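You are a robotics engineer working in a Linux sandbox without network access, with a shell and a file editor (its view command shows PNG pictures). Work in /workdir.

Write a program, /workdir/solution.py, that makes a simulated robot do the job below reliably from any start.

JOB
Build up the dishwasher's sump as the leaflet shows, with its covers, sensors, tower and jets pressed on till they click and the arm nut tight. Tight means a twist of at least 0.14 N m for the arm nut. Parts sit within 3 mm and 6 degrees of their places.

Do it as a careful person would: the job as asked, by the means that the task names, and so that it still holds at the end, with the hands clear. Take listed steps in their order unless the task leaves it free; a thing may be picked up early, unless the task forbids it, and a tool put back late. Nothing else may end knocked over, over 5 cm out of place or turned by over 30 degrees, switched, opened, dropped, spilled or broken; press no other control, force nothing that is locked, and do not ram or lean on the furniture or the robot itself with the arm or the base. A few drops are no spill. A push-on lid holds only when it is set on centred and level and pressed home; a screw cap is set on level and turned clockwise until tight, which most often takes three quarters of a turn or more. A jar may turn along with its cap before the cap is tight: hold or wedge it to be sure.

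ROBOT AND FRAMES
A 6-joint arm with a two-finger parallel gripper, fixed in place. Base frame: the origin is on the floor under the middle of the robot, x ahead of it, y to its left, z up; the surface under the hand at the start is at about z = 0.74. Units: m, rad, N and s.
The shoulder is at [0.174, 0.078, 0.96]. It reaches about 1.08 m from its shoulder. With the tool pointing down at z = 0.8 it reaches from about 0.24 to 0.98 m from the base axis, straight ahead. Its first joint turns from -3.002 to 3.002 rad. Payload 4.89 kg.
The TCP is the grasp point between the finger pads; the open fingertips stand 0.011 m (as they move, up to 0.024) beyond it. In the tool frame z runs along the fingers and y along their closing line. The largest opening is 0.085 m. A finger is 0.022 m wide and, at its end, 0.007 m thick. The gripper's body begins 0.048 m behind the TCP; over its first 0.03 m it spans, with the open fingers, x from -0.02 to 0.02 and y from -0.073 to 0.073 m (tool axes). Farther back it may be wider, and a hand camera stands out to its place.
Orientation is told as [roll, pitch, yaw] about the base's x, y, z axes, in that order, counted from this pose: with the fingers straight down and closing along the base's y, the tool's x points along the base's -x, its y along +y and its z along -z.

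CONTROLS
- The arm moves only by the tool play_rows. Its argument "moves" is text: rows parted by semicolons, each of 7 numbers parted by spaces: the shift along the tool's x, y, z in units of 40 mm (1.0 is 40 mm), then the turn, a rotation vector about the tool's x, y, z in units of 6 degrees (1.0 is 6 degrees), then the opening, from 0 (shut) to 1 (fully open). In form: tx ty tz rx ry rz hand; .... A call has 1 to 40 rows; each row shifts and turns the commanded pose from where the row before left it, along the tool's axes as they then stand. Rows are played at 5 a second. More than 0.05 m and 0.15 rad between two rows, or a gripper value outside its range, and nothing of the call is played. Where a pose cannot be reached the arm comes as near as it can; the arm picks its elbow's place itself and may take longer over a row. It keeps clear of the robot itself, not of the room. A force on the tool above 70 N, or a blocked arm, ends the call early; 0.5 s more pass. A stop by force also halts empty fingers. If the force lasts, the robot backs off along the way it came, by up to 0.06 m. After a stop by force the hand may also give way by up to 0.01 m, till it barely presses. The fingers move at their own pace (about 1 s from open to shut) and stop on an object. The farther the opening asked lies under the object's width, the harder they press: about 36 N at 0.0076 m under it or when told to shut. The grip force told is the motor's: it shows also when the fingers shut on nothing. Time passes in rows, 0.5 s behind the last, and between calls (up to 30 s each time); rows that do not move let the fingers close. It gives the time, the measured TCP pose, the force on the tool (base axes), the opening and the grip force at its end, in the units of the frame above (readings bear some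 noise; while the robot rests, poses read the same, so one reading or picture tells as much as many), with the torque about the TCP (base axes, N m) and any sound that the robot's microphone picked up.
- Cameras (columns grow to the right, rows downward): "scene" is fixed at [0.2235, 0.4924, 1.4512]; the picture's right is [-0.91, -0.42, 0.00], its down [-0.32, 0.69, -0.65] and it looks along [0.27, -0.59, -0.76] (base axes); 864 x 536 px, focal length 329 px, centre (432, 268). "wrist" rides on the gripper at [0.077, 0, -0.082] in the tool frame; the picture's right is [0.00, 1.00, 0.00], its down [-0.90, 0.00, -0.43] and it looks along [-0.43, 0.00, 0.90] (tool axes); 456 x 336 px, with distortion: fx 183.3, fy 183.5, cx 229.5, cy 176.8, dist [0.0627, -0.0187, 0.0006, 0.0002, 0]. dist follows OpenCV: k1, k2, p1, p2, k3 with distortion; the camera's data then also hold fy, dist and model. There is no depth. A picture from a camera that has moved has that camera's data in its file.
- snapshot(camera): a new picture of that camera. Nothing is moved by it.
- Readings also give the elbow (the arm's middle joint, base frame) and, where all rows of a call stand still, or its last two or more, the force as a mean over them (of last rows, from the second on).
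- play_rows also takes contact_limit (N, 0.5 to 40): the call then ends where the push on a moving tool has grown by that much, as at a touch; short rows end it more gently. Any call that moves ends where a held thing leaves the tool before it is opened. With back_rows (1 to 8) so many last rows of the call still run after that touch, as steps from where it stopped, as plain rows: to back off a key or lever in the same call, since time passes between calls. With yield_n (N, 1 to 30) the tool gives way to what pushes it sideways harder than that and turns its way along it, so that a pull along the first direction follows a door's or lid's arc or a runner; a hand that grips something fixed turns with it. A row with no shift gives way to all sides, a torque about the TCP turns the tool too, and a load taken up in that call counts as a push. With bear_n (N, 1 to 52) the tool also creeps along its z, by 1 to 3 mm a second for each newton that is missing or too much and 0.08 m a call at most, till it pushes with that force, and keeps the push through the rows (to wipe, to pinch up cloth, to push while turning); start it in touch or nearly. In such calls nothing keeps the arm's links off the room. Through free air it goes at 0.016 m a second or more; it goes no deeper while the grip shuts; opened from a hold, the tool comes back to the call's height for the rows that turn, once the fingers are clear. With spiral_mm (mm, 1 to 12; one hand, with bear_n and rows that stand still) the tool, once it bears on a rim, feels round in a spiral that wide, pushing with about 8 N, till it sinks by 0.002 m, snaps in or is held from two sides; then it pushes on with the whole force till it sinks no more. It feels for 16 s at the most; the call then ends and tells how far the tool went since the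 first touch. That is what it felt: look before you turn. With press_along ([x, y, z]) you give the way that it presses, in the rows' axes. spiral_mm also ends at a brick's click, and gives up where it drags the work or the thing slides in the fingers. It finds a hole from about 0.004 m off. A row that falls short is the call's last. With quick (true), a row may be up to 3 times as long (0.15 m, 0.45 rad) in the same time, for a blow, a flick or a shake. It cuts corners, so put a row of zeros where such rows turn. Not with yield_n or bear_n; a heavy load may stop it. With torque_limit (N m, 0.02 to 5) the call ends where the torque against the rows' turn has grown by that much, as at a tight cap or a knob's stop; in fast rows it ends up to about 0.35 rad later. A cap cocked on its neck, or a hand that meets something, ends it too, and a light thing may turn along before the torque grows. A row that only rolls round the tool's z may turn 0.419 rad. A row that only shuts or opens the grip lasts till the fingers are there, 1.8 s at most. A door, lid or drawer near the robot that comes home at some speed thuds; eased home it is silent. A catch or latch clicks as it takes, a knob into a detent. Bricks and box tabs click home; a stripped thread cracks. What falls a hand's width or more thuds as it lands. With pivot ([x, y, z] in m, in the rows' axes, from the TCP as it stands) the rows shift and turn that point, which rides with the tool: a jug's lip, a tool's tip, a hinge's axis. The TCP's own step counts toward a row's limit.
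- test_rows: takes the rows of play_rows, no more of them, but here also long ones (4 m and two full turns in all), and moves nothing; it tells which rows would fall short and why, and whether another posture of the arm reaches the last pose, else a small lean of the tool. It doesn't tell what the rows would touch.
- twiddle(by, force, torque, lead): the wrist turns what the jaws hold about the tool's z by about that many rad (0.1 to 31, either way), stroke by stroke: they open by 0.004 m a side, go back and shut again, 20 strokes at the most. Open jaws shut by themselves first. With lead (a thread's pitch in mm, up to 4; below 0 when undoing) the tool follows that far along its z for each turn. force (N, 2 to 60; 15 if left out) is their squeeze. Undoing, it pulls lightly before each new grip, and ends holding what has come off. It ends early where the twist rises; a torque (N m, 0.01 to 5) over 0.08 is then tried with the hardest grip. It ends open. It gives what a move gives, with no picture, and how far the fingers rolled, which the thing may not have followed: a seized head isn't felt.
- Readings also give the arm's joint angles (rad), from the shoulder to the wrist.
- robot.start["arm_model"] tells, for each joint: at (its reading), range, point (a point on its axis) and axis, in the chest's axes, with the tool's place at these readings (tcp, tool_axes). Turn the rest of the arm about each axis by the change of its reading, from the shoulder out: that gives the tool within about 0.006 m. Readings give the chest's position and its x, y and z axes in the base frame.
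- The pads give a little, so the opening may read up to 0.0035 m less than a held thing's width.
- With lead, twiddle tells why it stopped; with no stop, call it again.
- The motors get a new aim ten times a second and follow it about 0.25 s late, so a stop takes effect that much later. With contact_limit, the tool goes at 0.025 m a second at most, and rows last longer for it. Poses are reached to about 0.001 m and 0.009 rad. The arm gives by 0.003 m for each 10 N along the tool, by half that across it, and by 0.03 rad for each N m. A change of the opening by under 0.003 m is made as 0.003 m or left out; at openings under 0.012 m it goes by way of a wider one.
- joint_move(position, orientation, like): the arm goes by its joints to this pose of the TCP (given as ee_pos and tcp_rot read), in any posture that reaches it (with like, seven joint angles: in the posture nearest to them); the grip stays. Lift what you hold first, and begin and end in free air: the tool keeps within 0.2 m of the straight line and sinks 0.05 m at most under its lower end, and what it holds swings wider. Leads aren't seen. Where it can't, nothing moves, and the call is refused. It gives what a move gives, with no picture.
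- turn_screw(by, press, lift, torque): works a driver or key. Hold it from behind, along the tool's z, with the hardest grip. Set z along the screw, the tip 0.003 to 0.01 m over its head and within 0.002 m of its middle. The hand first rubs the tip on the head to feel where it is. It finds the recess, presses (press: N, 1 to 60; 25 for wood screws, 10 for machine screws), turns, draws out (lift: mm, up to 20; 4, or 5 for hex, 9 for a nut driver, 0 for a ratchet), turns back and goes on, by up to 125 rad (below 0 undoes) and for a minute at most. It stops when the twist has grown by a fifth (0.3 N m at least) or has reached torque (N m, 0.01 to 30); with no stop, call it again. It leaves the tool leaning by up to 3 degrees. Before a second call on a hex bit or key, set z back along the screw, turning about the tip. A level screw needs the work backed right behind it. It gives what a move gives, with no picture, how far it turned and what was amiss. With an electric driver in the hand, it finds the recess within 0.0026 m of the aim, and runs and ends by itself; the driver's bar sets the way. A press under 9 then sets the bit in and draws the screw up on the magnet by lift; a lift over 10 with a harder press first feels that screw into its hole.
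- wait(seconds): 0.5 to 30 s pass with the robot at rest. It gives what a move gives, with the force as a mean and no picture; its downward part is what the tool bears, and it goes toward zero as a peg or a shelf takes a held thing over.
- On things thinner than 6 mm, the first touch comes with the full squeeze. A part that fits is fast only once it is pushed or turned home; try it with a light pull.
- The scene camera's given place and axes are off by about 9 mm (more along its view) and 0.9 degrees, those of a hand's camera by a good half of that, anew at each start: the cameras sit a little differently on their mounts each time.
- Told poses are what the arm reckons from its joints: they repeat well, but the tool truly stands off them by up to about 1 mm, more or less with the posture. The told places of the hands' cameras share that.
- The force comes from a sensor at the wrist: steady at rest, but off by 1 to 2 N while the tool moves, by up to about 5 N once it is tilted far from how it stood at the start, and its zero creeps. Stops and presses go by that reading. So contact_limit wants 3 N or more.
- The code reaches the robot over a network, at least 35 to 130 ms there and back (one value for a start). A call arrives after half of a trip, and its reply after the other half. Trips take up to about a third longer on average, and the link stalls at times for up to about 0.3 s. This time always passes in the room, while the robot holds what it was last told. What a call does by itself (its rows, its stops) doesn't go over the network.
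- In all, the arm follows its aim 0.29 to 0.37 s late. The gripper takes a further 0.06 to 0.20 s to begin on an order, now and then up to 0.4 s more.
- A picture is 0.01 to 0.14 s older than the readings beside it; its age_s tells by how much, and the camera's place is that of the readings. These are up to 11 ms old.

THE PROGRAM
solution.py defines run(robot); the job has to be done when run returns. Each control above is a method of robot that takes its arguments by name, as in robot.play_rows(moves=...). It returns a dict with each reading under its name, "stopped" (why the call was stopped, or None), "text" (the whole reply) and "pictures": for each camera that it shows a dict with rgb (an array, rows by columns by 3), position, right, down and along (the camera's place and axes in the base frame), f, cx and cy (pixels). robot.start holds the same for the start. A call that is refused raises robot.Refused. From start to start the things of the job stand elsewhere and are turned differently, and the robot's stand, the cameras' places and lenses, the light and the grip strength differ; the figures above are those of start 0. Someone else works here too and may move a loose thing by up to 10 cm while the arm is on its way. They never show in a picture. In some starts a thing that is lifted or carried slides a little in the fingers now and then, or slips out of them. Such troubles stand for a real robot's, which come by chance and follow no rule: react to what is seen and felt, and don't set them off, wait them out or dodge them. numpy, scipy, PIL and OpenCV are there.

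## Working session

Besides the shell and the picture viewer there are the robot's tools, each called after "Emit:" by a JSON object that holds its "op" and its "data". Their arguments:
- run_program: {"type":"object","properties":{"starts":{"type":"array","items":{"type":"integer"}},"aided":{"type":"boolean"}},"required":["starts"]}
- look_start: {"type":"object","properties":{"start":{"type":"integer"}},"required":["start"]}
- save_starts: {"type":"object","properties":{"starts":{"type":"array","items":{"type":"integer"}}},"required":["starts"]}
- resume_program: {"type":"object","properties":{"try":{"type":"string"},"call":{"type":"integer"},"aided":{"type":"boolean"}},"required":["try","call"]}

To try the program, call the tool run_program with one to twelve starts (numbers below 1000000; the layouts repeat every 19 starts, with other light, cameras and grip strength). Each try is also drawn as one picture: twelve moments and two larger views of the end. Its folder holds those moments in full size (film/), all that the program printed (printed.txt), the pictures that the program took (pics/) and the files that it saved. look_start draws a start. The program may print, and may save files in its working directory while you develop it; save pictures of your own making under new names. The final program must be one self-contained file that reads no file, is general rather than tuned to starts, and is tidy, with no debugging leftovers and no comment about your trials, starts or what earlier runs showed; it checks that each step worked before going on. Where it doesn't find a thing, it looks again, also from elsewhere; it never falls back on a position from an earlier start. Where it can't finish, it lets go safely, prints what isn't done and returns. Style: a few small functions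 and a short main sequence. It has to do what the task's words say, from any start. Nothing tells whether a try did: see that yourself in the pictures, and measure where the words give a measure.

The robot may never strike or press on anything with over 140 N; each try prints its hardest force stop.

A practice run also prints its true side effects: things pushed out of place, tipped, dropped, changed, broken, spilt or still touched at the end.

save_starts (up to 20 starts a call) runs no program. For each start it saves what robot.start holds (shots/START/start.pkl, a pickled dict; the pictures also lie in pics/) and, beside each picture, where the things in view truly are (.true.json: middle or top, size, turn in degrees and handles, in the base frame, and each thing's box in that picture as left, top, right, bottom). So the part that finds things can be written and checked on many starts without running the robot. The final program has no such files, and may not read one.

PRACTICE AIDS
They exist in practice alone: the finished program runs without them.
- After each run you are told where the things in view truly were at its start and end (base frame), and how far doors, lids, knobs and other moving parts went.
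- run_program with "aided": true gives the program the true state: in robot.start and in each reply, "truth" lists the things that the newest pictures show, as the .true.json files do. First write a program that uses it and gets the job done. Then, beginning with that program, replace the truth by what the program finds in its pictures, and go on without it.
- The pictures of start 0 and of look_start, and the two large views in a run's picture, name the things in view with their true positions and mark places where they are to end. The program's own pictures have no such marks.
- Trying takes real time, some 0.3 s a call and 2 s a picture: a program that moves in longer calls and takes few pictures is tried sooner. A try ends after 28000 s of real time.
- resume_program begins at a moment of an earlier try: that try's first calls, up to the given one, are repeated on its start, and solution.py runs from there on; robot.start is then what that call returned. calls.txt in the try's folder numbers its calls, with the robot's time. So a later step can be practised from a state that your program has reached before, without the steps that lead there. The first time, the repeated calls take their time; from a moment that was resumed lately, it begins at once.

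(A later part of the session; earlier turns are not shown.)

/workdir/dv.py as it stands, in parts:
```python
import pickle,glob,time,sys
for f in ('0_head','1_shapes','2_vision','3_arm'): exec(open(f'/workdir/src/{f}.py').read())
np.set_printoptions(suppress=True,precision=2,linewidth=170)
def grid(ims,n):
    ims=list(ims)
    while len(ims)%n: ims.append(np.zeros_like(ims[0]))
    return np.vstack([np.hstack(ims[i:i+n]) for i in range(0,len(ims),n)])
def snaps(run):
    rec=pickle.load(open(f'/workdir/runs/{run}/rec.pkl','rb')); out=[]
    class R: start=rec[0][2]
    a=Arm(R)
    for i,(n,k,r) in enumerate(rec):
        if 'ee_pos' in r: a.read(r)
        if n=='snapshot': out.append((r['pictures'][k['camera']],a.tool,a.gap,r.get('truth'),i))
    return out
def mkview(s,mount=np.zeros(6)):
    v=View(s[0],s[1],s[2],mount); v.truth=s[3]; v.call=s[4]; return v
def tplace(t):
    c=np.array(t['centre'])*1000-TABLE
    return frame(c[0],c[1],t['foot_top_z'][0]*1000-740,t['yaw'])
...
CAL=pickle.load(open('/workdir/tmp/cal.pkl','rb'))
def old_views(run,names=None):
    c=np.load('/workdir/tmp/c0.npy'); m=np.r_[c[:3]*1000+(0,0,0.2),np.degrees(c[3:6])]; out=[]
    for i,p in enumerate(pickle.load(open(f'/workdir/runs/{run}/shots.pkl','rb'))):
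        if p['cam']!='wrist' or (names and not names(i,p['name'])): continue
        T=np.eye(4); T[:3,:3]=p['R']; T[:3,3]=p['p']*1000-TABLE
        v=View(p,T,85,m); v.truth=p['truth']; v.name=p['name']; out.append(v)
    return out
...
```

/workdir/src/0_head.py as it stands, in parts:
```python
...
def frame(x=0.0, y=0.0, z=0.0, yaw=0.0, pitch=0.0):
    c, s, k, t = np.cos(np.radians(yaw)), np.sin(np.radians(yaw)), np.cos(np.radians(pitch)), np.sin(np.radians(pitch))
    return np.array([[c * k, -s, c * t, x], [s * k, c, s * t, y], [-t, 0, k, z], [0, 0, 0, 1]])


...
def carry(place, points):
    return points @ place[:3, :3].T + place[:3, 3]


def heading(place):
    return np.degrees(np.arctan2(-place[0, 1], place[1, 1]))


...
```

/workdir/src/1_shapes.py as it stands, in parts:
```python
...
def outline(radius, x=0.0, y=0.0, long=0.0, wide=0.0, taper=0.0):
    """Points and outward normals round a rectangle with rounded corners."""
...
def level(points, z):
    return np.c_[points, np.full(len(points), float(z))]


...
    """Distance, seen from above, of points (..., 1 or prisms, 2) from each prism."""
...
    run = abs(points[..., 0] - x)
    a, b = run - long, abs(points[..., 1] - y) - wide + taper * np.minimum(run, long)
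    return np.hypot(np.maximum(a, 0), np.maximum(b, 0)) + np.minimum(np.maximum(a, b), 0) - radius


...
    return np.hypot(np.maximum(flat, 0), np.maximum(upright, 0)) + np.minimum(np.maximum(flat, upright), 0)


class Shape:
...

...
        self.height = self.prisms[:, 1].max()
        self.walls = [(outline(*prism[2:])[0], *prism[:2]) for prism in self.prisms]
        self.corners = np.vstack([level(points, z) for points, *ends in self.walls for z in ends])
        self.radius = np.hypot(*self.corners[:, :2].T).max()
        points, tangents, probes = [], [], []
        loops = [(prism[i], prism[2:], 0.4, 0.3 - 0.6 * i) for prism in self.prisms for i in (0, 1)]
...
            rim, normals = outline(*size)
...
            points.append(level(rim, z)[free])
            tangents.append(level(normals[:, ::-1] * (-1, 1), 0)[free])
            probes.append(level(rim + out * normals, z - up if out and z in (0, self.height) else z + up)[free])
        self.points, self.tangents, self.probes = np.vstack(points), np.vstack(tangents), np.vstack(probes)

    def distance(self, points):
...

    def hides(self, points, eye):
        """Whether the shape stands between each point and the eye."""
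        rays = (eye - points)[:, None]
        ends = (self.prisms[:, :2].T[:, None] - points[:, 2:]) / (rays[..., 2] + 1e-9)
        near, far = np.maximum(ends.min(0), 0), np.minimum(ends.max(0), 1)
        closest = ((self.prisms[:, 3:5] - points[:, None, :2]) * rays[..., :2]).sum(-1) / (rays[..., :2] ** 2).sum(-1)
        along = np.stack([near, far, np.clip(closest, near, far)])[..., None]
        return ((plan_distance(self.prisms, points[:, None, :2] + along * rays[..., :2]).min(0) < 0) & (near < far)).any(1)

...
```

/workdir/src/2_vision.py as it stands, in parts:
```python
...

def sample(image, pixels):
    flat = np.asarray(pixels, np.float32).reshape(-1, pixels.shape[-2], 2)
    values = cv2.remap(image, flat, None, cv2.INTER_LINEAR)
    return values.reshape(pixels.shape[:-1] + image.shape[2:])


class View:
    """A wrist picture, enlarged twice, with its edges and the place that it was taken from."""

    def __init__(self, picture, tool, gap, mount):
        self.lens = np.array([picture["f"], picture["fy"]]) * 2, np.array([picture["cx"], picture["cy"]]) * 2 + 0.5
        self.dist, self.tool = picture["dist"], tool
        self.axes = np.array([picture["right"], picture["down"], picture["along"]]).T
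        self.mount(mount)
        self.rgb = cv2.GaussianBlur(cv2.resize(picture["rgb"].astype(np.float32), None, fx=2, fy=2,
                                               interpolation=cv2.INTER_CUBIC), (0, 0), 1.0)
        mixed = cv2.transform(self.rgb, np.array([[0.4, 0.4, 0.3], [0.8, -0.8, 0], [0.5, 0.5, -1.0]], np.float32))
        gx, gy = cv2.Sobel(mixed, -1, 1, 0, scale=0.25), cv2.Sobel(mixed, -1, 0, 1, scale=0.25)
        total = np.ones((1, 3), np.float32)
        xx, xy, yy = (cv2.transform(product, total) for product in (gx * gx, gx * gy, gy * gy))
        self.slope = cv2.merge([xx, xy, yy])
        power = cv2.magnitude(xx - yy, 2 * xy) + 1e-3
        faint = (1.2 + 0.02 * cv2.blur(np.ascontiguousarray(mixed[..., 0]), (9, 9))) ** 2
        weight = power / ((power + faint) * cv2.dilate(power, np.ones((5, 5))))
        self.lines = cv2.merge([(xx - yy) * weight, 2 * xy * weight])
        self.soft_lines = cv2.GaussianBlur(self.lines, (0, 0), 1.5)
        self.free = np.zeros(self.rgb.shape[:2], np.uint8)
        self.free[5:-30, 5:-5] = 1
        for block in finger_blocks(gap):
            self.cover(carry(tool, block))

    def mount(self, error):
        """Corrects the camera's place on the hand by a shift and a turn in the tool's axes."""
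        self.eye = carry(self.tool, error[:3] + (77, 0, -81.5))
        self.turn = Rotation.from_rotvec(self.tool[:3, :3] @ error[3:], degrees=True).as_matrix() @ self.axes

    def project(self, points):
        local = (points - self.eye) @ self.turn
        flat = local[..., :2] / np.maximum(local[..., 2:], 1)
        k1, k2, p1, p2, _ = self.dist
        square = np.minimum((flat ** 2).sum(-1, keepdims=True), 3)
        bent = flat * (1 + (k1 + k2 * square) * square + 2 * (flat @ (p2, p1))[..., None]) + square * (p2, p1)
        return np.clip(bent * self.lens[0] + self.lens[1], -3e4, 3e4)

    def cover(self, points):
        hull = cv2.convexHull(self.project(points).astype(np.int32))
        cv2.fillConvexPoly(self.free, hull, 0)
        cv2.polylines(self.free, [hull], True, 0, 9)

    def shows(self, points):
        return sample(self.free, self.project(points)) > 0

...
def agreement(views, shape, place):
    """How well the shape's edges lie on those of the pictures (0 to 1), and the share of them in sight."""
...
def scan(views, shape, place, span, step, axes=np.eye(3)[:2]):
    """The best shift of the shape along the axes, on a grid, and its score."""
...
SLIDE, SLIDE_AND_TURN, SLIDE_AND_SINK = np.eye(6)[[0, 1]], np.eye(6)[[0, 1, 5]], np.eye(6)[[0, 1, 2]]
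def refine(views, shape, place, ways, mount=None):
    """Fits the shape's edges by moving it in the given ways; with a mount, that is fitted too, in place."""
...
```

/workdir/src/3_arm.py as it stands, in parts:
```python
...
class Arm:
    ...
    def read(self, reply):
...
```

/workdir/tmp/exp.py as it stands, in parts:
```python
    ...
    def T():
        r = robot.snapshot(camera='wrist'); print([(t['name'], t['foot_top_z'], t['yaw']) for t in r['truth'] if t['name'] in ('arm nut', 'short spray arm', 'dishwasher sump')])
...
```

```bash
cd /workdir && python - <<'E'
s=open('src/1_shapes.py').read()
s=s.replace('''    """Upright prisms (bottom, top, *outline) with lines (height, *outline) drawn on their faces."""

    def __init__(self, prisms, lines=()):
        self.prisms = np.array([(*prism, 0, 0, 0, 0, 0)[:8] for prism in prisms], float)
''','''    """Upright prisms (bottom, top, *outline), with holes of the same form sunk into them."""

    def __init__(self, prisms, holes=()):
        self.prisms, self.holes = (np.array([(*row, 0, 0, 0, 0, 0)[:8] for row in rows], float).reshape(-1, 8)
                                   for rows in (prisms, holes))
''')
s=s.replace('''        for z, size, out, up in loops + [(line[0], line[1:], 0, 0.3 if line[0] else -0.3) for line in lines]:
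            rim, normals = outline(*size)
            free = self.distance(level(rim + out * normals, z + up)).min(-1) > 0
''','''        loops += [(z, hole[2:], 0, 0.3 if z else -0.3) for hole in self.holes for z in hole[:2] if z in (0, hole[1])]
        for z, size, out, up in loops:
            rim, normals = outline(*size)
            free = prism_distance(self.prisms, level(rim + out * normals, z + up)).min(-1) > 0
''')
a=s.index('    def plan_distance'); b=s.index('    def hides')
s=s[:a]+'''    def distance(self, points):
        distance = prism_distance(self.prisms, points).min(-1)
        for hole in self.holes:
            distance = np.maximum(distance, -prism_distance((hole + (0, 9, 0, 0, 0, 0, 0, 0))[None], points)[..., 0])
        return distance

'''+s[b:]
s=s.replace('self.plan_distance(points[:, None, :2] + along * rays[..., :2])','plan_distance(self.prisms, points[:, None, :2] + along * rays[..., :2])')
s=s.replace('''class Shape:''','''def plan_distance(prisms, points):
    """Distance, seen from above, of points (..., 1 or prisms, 2) from each prism."""
    _, _, radius, x, y, long, wide, taper = prisms.T
    run = abs(points[..., 0] - x)
    a, b = run - long, abs(points[..., 1] - y) - wide + taper * np.minimum(run, long)
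    return np.hypot(np.maximum(a, 0), np.maximum(b, 0)) + np.minimum(np.maximum(a, b), 0) - radius


def prism_distance(prisms, points):
    flat, z = plan_distance(prisms, points[..., None, :2]), points[..., 2:]
    upright = np.maximum(z - prisms[:, 1], prisms[:, 0] - z)
    return np.hypot(np.maximum(flat, 0), np.maximum(upright, 0)) + np.minimum(np.maximum(flat, upright), 0)


class Shape:''')
open('src/1_shapes.py','w').write(s)
E
cat > tmp/a.py <<'E'
exec(open('/workdir/dv.py').read())
ims=[]
for s in (2,10):
    S=snaps(f'011_start{s}')
    for k in (1,2,6,7):
        ims.append(cv2.resize(S[k][0]['rgb'][:,:,::-1],None,fx=1.0,fy=1.0))
S=snaps('011_start10')
for k in range(8,20): 
    if k<len(S): ims.append(S[k][0]['rgb'][:,:,::-1])
cv2.imwrite('tmp/a.jpg',grid(ims,4),[1,92])
print({t['name'] for s in S for t in s[3]})
for s in S:
  for t in s[3]:
    if 'tray' in t['name'] or 'leaf' in t['name']: print(t)
E
python tmp/a.py
```

```text
{'dishwasher sump', 'diverter disc', 'valve cap', 'flat screen', 'soil sensor', 'arm bearing', 'drain cover', 'fine filter', 'drain rotor', 'short spray arm', 'float stop', 'coarse filter', 'diverter gear', 'flood float', 'check valve', 'heat probe'}
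```

View /workdir/tmp/a.jpg

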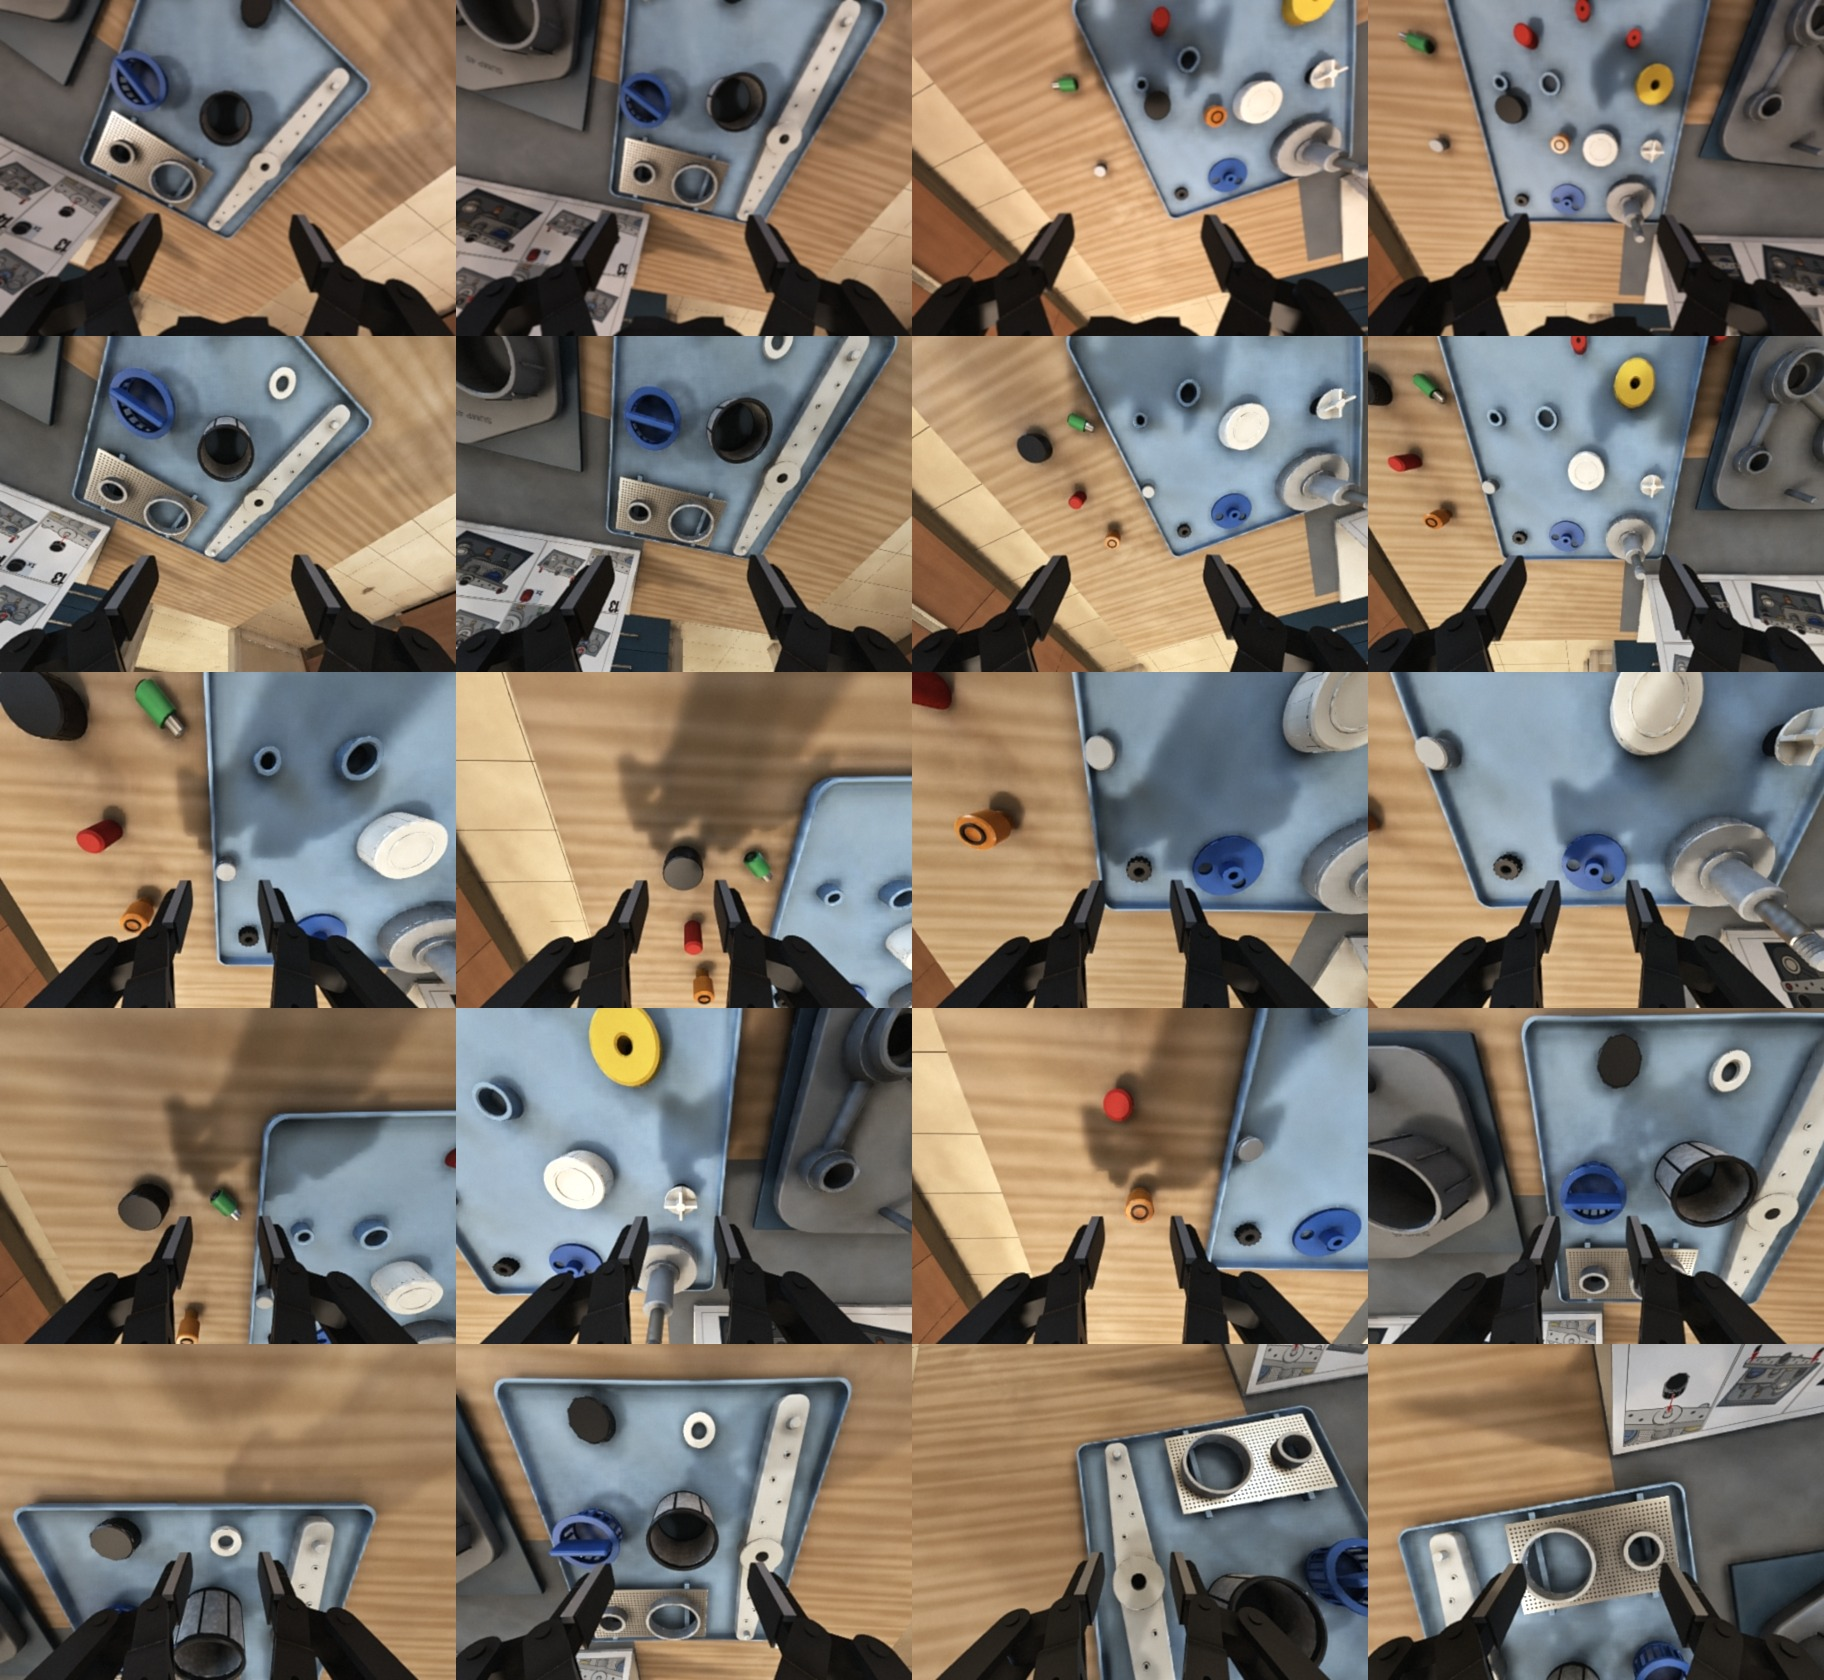

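```bash
cd /workdir && cat > src/1b_parts.py <<'E'


# ---------------------------------------------------------------- what the leaflet shows

@dataclass(eq=False)
class Thing:
    name: str
    shape: Shape
    colour: str = None
    seat: tuple = None      # where its foot belongs, in the sump's axes
    entry: float = 0.0      # the height at which its foot meets what guides it there
    band: tuple = None      # the fingers take it between these heights, over this width, this far off its middle
    period: int = 0         # it looks the same after this turn; 0 if it is round
    skews: tuple = None     # the hand's turns against it that give a grip; None for any
    clicks: bool = False
    place: np.ndarray = None
    fitted: bool = False


def sump():
    prisms = [(0, 7.5, 0, 0, 0, 135, 102.5), (7.5, 20, 30, 2.3, 1.8, 92, 63.5), (20, 55, 33.9, -76), (20, 39, 32.5),
              (20, 32, 35.7), (20, 40, 18.7, 88, -48), (20, 32, 22.5, 88, -48), (20, 40, 12, 100, 30),
              (20, 32, 16.3, 100, 30), (20, 32, 11.8, 5, -72), (20, 32, 7.8, -60, -72), (20, 55, 3.5, 36, 70)]
    holes = [(20, 55, 29.9, -76), (20, 39, 29.1), (20, 40, 16, 88, -48), (20, 40, 9.5, 100, 30),
             (20, 32, 8.6, 5, -72), (20, 32, 4.7, -60, -72)]
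    return Thing("sump", Shape(prisms, holes), "dark", period=360)


def parts():
    """The loose parts in the leaflet's order."""
    blades = [(19, 27.5, 4), (19, 27.5, 0, 0, 0, 13, 1.2), (19, 27.5, 0, 0, 0, 1.2, 13)]
    jet = Shape([(0, 13, 7.5)], [(5, 13, 2.1)])
    return [
        Thing("flood float", Shape([(0, 19.3, 20)], [(0, 19.3, 4.5)]), "yellow", (36, 70, 20), 55, (5, 19.3, 40, 0)),
        Thing("drain rotor", Shape([(0, 17, 8), (17, 19, 13.5), *blades]), "white", (88, -48, 20), 40,
              (20.5, 27.5, 26, 0), 90, (0, 90, 180, 270)),
        Thing("check valve", Shape([(0, 26, 8.7)]), "red", (100, 30, 20), 40, (20.3, 26, 17.4, 0)),
        Thing("float stop", Shape([(0, 14, 8.3)]), "white", (36, 70, 45), 55, (3, 14, 16.6, 0), clicks=True),
        Thing("drain cover", Shape([(0, 21, 22.5)]), "white", (88, -48, 32), 48, (5, 21, 45, 0), clicks=True),
        Thing("valve cap", Shape([(0, 19.7, 16)]), "black", (100, 30, 32), 46, (5, 19.7, 32, 0), clicks=True),
        Thing("heat probe", Shape([(0, 10, 4.3), (10, 28, 7)]), "green", (-60, -72, 21), 32, (14, 28, 14, 0), clicks=True),
        Thing("soil sensor", Shape([(0, 11, 8), (11, 27.3, 11.3)], [(27, 27.3, 7)]), "orange", (5, -72, 21), 32,
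              (14, 27.3, 22.6, 0), clicks=True),
        Thing("diverter gear", Shape([(0, 9, 9.6)], [(0, 9, 4)]), "black", (0, 0, 20), 41, (2, 9, 19, 0)),
        Thing("diverter disc", Shape([(0, 4, 27.5), (4, 14, 7.8)], [(1, 4, 5.8, 18), (1, 4, 5.8, -11.6, 13.8), (1, 14, 3.3)]),
              "blue", (0, 0, 29), 41, (6, 14, 15.8, 0), 360),
        Thing("spray tower", Shape([(0, 17.5, 36.5), (17.5, 22, 17.2), (22, 56, 12.75), (56, 88, 5.75)]), "grey",
              (0, 0, 32), 44, (32, 56, 25.5, 0), clicks=True),
        Thing("fine filter", Shape([(0, 49, 29)], [(2, 49, 25.8)]), "dark", (-76, 0, 20), 55, (37, 49, 58, 0)),
        Thing("flat screen", Shape([(0, 2, 0, 0, 0, 75, 43), (2, 13, 33.5, -34), (2, 13, 17.2, 42)],
                                   [(1, 13, 30, -34), (1, 13, 13.3, 42)]), "grey", (-42, 0, 55), 121, (4, 13, 67, -34), 360),
        Thing("coarse filter", Shape([(0, 26, 24), (26, 29, 29), (29, 43.5, 0, 0, 0, 23, 3)], [(28, 29, 22.5)]), "blue",
              (-76, 0, 43), 69, (32, 43.5, 6, 0), 180, (0, 180)),
        Thing("arm bearing", Shape([(0, 6, 12.8)], [(0, 6, 6.3)]), "white", (0, 0, 88), 121, (1.5, 6, 25.6, 0)),
        Thing("spray arm", Shape([(0, 16.3, 21.7), (0, 14, 10, 0, 0, 130, 8, 0.05), (14, 22, 4, 122), (14, 22, 4, -122)],
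                                 [(0, 16.3, 6.5)]), "white", (0, 0, 94), 121, (3, 16.3, 43.6, 0), 180, (0, 15, -15, 180, 165, 195)),
        Thing("arm nut", Shape([(0, 15.3, 14.8)]), "black", (0, 0, 120.5), 121, (3, 15.3, 29.8, 0)),
        Thing("first end jet", jet, "red", (122, 0, 108.3), 116, (3, 13, 15, 0), clicks=True),
        Thing("second end jet", jet, "red", (-122, 0, 108.3), 116, (3, 13, 15, 0), clicks=True),
    ]
E
sed -i "s/('0_head','1_shapes','2_vision','3_arm')/('0_head','1_shapes','1b_parts','2_vision','3_arm')/" dv.py
cat >> dv.py <<'E'
PARTS={p.name:p for p in parts()}; PARTS['short spray arm']=PARTS['spray arm']; PARTS['end jet']=PARTS['first end jet']; PARTS['dishwasher sump']=sump()
STARTS=(2,3,4,5,8,10,11,12,13,14,16,18)
E
cat > tmp/a.py <<'E'
exec(open('/workdir/dv.py').read())
from collections import defaultdict
D=defaultdict(list)
for s in STARTS:
    S=snaps(f'011_start{s}'); sp,m=CAL[s]
    v=mkview(S[4],m)
    pts=carry(sp,np.array([(x,y,20.) for x in range(-90,100,8) for y in (-48,48,-55,55,80) if abs(x-88)>30 or y>0]))
    c=np.median(sample(v.rgb,v.project(pts))[v.shows(pts)],0); gain=c.mean()/c
    for k,sn in enumerate(S):
        if k==0: continue
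        v=mkview(sn,m); rgb=v.rgb*gain; M=rgb.sum(2)+30; ref=np.percentile(M[::4,::4][v.free[::4,::4]>0],70)
        F=np.dstack([(rgb[...,0]-rgb[...,1])/M,(rgb[...,2]-rgb[...,1])/M,M/ref])
        for t in v.truth:
            if t['tilt']>5 or t['name'] not in PARTS: continue
            sh=PARTS[t['name']].shape; pl=tplace(t); mask=np.zeros(M.shape,np.uint8)
            for pts,a,b in sh.walls: cv2.fillConvexPoly(mask,cv2.convexHull(v.project(carry(pl,np.vstack([level(pts,a),level(pts,b)]))).astype(np.int32)),1)
            n=mask.sum(); mask=cv2.erode(mask,np.ones((5,5)))*v.free
            if mask.sum()>0.5*n and n>200: D[t['name']].append(np.percentile(F[mask>0],(20,50,80),0))
        if k in (1,2,6,7):
            f=F[::6,::6][v.free[::6,::6]>0]
            D['tray'].append(np.percentile(f[(f[:,0]<-0.02)&(f[:,1]>0.02)&(f[:,1]<0.12)],(5,50,95),0))
            D['wood'].append(np.percentile(f[(f[:,0]>0.04)&(f[:,1]<-0.03)],(5,50,95),0))
np.set_printoptions(precision=2)
for n,d in D.items():
    d=np.array(d); print('%-16s %3d'%(n,len(d)),'med a,b,l',np.median(d,0).T.round(2).tolist(),'| range of medians',np.percentile(d[:,1],(2,98),0).T.round(2).tolist())
E
python tmp/a.py
```

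```text
dishwasher sump  131 med a,b,l [[-0.02, -0.01, 0.0], [-0.0, 0.01, 0.03], [0.31, 0.54, 0.78]] | range of medians [[-0.06, -0.0], [-0.0, 0.07], [0.3, 0.82]]
fine filter       80 med a,b,l [[-0.03, -0.01, 0.0], [-0.01, 0.01, 0.03], [0.19, 0.31, 0.54]] | range of medians [[-0.07, 0.0], [-0.01, 0.13], [0.24, 0.8]]
flat screen       84 med a,b,l [[-0.03, 0.0, 0.01], [-0.02, -0.01, 0.03], [0.56, 0.77, 1.01]] | range of medians [[-0.01, 0.01], [-0.02, 0.01], [0.64, 1.21]]
coarse filter     89 med a,b,l [[-0.1, -0.09, -0.07], [0.16, 0.2, 0.24], [0.32, 0.47, 0.73]] | range of medians [[-0.11, -0.05], [0.15, 0.25], [0.31, 0.57]]
short spray arm   63 med a,b,l [[-0.01, -0.01, -0.0], [-0.01, -0.0, 0.01], [1.02, 1.33, 1.45]] | range of medians [[-0.02, -0.0], [-0.01, 0.01], [0.89, 1.46]]
tray              48 med a,b,l [[-0.07, -0.05, -0.03], [0.03, 0.05, 0.07], [0.35, 0.87, 1.15]] | range of medians [[-0.06, -0.05], [0.04, 0.06], [0.81, 0.98]]
wood              48 med a,b,l [[0.04, 0.06, 0.08], [-0.09, -0.07, -0.06], [0.51, 0.92, 1.06]] | range of medians [[0.05, 0.07], [-0.08, -0.06], [0.86, 0.96]]
arm bearing       66 med a,b,l [[-0.02, -0.01, -0.01], [-0.0, 0.0, 0.02], [0.73, 1.54, 1.69]] | range of medians [[-0.02, -0.0], [-0.01, 0.01], [1.0, 1.82]]
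drain rotor       84 med a,b,l [[-0.02, -0.01, 0.0], [-0.01, -0.0, 0.01], [0.66, 1.06, 1.31]] | range of medians [[-0.04, 0.01], [-0.02, 0.03], [0.13, 1.35]]
flood float       71 med a,b,l [[0.04, 0.04, 0.06], [-0.23, -0.22, -0.21], [0.56, 0.94, 1.05]] | range of medians [[0.02, 0.08], [-0.24, -0.19], [0.51, 1.37]]
diverter disc     82 med a,b,l [[-0.09, -0.09, -0.08], [0.18, 0.2, 0.22], [0.46, 0.66, 0.75]] | range of medians [[-0.11, -0.05], [0.11, 0.24], [0.45, 0.89]]
drain cover      105 med a,b,l [[-0.02, -0.01, -0.01], [-0.01, -0.0, 0.01], [0.99, 1.38, 1.46]] | range of medians [[-0.03, 0.01], [-0.03, 0.03], [0.77, 1.64]]
check valve       70 med a,b,l [[0.35, 0.39, 0.41], [-0.03, -0.02, -0.02], [0.25, 0.35, 0.61]] | range of medians [[0.3, 0.41], [-0.03, 0.0], [0.22, 0.63]]
diverter gear     79 med a,b,l [[-0.01, 0.01, 0.01], [-0.02, -0.01, 0.01], [0.16, 0.36, 0.45]] | range of medians [[-0.01, 0.02], [-0.03, 0.02], [0.18, 0.5]]
valve cap         77 med a,b,l [[0.0, 0.01, 0.02], [-0.02, -0.01, -0.0], [0.18, 0.31, 0.35]] | range of medians [[-0.03, 0.04], [-0.04, 0.03], [0.14, 0.58]]
float stop        86 med a,b,l [[-0.01, -0.0, -0.0], [-0.01, -0.0, 0.02], [0.44, 1.03, 1.23]] | range of medians [[-0.03, 0.01], [-0.01, 0.04], [0.33, 1.27]]
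soil sensor       81 med a,b,l [[0.13, 0.16, 0.19], [-0.15, -0.13, -0.1], [0.36, 0.51, 0.75]] | range of medians [[0.06, 0.21], [-0.16, -0.06], [0.24, 0.93]]
spray tower       12 med a,b,l [[-0.02, -0.01, 0.0], [-0.01, 0.0, 0.03], [0.49, 0.77, 1.08]] | range of medians [[-0.01, 0.0], [-0.01, 0.02], [0.5, 0.96]]
```

```bash
cd /workdir && cat > tmp/a.py <<'E'
exec(open('/workdir/dv.py').read())
ims=[]
for s in (2,10,3):
    S=snaps(f'011_start{s}'); sp,m=CAL[s]
    T={t['name']:tplace(t) for sn in S[:8] for t in sn[3]}
    o=T['diverter disc'][:2,3]-(818,-145)
    for ks,c in (((6,7),(710,-120)),((1,2),(710,480))):
      for k in ks[1:]:
        v=mkview(S[k],m)
        g=np.stack(np.meshgrid(np.arange(-190,290,.8),np.arange(-170,170,.8)),-1)+o+c
        P=np.dstack([g,np.full(g.shape[:2],12.)])
        im=sample(v.rgb,v.project(P))[:,:,::-1].clip(0,255).astype(np.uint8).copy()
        for x in range(-150,251,50):
            for y in (-130,-100,-50,0,50,100,130): cv2.drawMarker(im,(int((x+190)/.8),int((y+170)/.8)),(0,0,255),0,6)
        ims.append(im)
cv2.imwrite('tmp/a.jpg',grid(ims,2),[1,90])
E
python tmp/a.py
```

```text
(no output)
```

View /workdir/tmp/a.jpg

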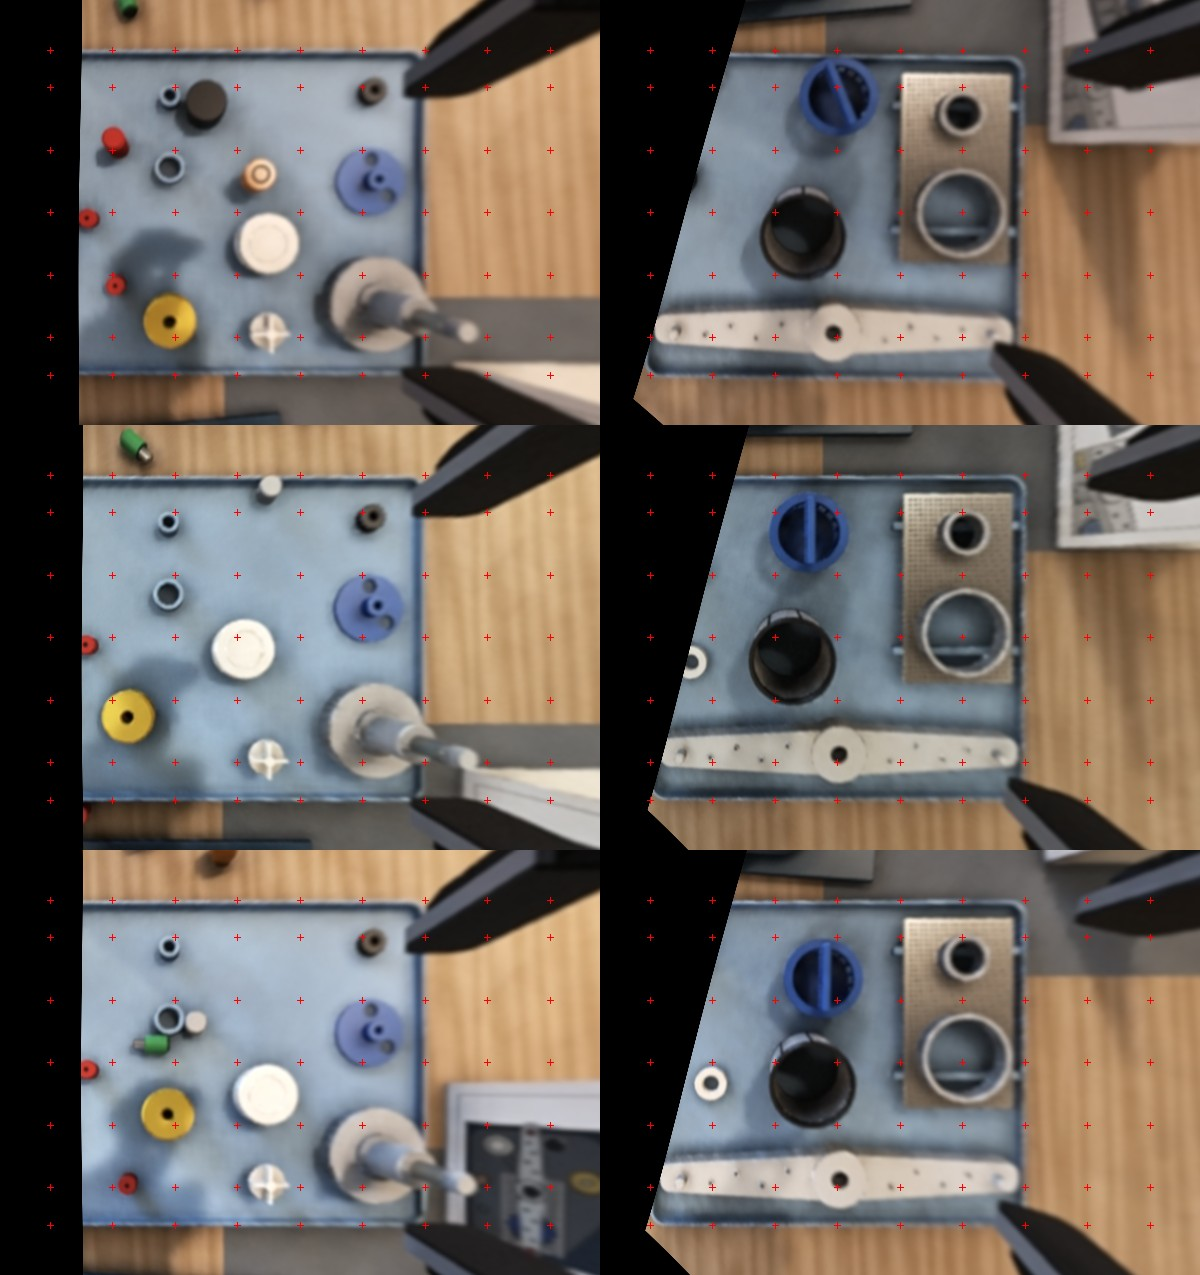

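```bash
cd /workdir && python - <<'E'
s=open('src/2_vision.py').read()
s=s.replace('''def sample(image, pixels):''','''# Bounds on red less green and blue less green, as shares of the brightness, and on the relative brightness.
COLOURS = {
    "red": ((0.25, 1), (-0.09, 0.1), (0, 9)),
    "orange": ((0.1, 0.28), (-0.25, -0.075), (0, 9)),
    "yellow": ((-0.03, 0.11), (-0.4, -0.15), (0, 9)),
    "green": ((-0.5, -0.08), (-0.4, -0.04), (0, 9)),
    "blue": ((-0.3, 0), (0.115, 0.5), (0, 9)),
    "pale blue": ((-0.11, -0.025), (0.022, 0.12), (0.2, 9)),
    "white": ((-0.04, 0.03), (-0.035, 0.035), (0.6, 9)),
    "grey": ((-0.04, 0.03), (-0.04, 0.035), (0.4, 1.6)),
    "dark": ((-0.05, 0.035), (-0.04, 0.06), (-1, 0.78)),
    "black": ((-0.04, 0.045), (-0.05, 0.035), (-1, 0.55)),
}


def sample(image, pixels):''')
s=s.replace('''    def __init__(self, picture, tool, gap, mount):''','''    def __init__(self, picture, tool, gap, mount, gain):''')
s=s.replace('''            self.cover(carry(tool, block))

''','''            self.cover(carry(tool, block))
        self.balance(gain)

    def balance(self, gain):
        red, green, blue = cv2.split(self.rgb * gain.astype(np.float32))
        light = red + green + blue + 30
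        self.tones = (red - green) / light, (blue - green) / light, light / np.percentile(light[self.free > 0][::16], 70)
        self.tints = {}

    def tint(self, colour):
        """How well each pixel has the colour, from 0 to 1."""
        if colour not in self.tints:
            inside = [np.minimum(tone - low, high - tone) / soft
                      for tone, (low, high), soft in zip(self.tones, COLOURS[colour], (0.03, 0.03, 0.25))]
            self.tints[colour] = np.clip(np.min(inside, 0) + 0.5, 0, 1).astype(np.float32)
        return self.tints[colour]

''')
open('src/2_vision.py','w').write(s)
s=open('dv.py').read()
s=s.replace("def mkview(s,mount=np.zeros(6)):\n    v=View(s[0],s[1],s[2],mount)","def mkview(s,mount=np.zeros(6),gain=np.ones(3)):\n    v=View(s[0],s[1],s[2],mount,gain)").replace("'2_vision','3_arm'","'2_vision','2b_search','3_arm'").replace('View(p,T,85,m)','View(p,T,85,m,np.ones(3))')
open('dv.py','w').write(s)
E
touch src/2b_search.py
cat > tmp/a.py <<'E'
exec(open('/workdir/dv.py').read())
def tray(p): 
    L,W,r,h,w,hx,hy,r1,i1,h1,hy2,r2,i2=p
    return Shape([(0,h,r,0,0,L-r,W-r)],[(4,h,r-w,0,0,L-r,W-r)]), Shape([(4,h1,r1,hx,hy),(4,h1,r2,hx,hy2)],[(4,h1,i1,hx,hy),(4,h1,i2,hx,hy2)])
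p=np.array([150,130,12,12,2.5,-55,-95,7.8,4.7,17,-35,11.8,8.6]); data=[]
for s in (2,10,3,13):
    S=snaps(f'011_start{s}'); sp,m=CAL[s]
    T={t['name']:tplace(t) for sn in S[:8] for t in sn[3]}
    o=T['diverter disc'][:2,3]-(818,-145)
    V=[mkview(S[k],m) for k in (6,7,8,10,13)]
    data.append([V,frame(*(o+(710,-120)))])
for it in range(3):
    for d in data: d[1]=refine(d[0],tray(p)[0],d[1],SLIDE_AND_TURN)
    def sc(p,j): return np.mean([agreement(V,tray(p)[j],pl)[0] for V,pl in data])
    for i in range(13):
        j=int(i>4); ds=np.array([-2,-1,-.5,0,.5,1,2])*(2 if i==2 else 1)*(1,.7,.5)[it]
        p[i]+=ds[np.argmax([sc(p+np.eye(13)[i]*x,j) for x in ds])]
    print(p,sc(p,0),sc(p,1))
for V,pl in data: print(pl[:3,3],heading(pl))
# leaflet: side views
ims=[]
for s in (2,3,10,13):
    S=snaps(f'011_start{s}'); sp,m=CAL[s]
    T={t['name']:tplace(t) for sn in S[:8] for t in sn[3]}
    o=T['diverter disc'][:2,3]-(818,-145); V=[mkview(S[k],m) for k in (0,1,2,3,4,5,6,7)]
    best=[]
    for W in (180,195,210,225):
     for H in (270,285,297,310):
      sh=Shape([(0,0.2,0,-H/2,0,H/2,W)])
      for pitch in (105,110,115,120,125,130,135):
        pl=frame(880+o[0],180+o[1],2,0,pitch)
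        sc_,q=scan(V[:1],sh,pl,140,3); best.append((sc_,W,H,pitch,q[0,3]-o[0]-860,q[1,3]-o[1]))
    print(s,np.array(sorted(best)[-3:]))
E
python tmp/a.py
```

```text
[150.  130.   13.   12.    2.5 -55.  -93.    5.8   4.7  15.  -35.   11.8   8.6] 0.609567834839471 0.5286639438414246
[150.  130.   13.   12.    2.5 -55.  -92.3   4.4   4.7  15.  -35.   11.8   8.6] 0.6111868518793371 0.6336938737417099
[150.25 130.    13.    12.     2.5  -55.   -92.05   4.65   4.7   15.   -35.    11.8    8.6 ] 0.6115060443470286 0.6442985510186177
[ 710.61 -120.59    0.  ] 0.049342548794365323
[709.63  30.44   0.  ] 0.010746766216553395
[760.16 -69.96   0.  ] 0.053370094949027364
[710.77 -20.57   0.  ] 0.027308129510204594
2 [[  0.48 210.   297.   105.    29.   213.  ]
 [  0.48 225.   297.   105.    29.   231.  ]
 [  0.48 225.   297.   110.    29.   228.  ]]
3 [[  0.47 225.   310.   110.    26.   141.  ]
 [  0.47 225.   310.   105.    26.   141.  ]
 [  0.49 210.   310.   105.    26.   126.  ]]
10 [[  0.42 210.   270.   115.    38.   198.  ]
 [  0.43 210.   310.   125.    38.   195.  ]
 [  0.43 210.   297.   115.    38.   198.  ]]
13 [[  0.4  210.   270.   115.    29.   234.  ]
 [  0.42 180.   297.   110.    26.   210.  ]
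 [  0.42 210.   297.   110.    29.   237.  ]]
```

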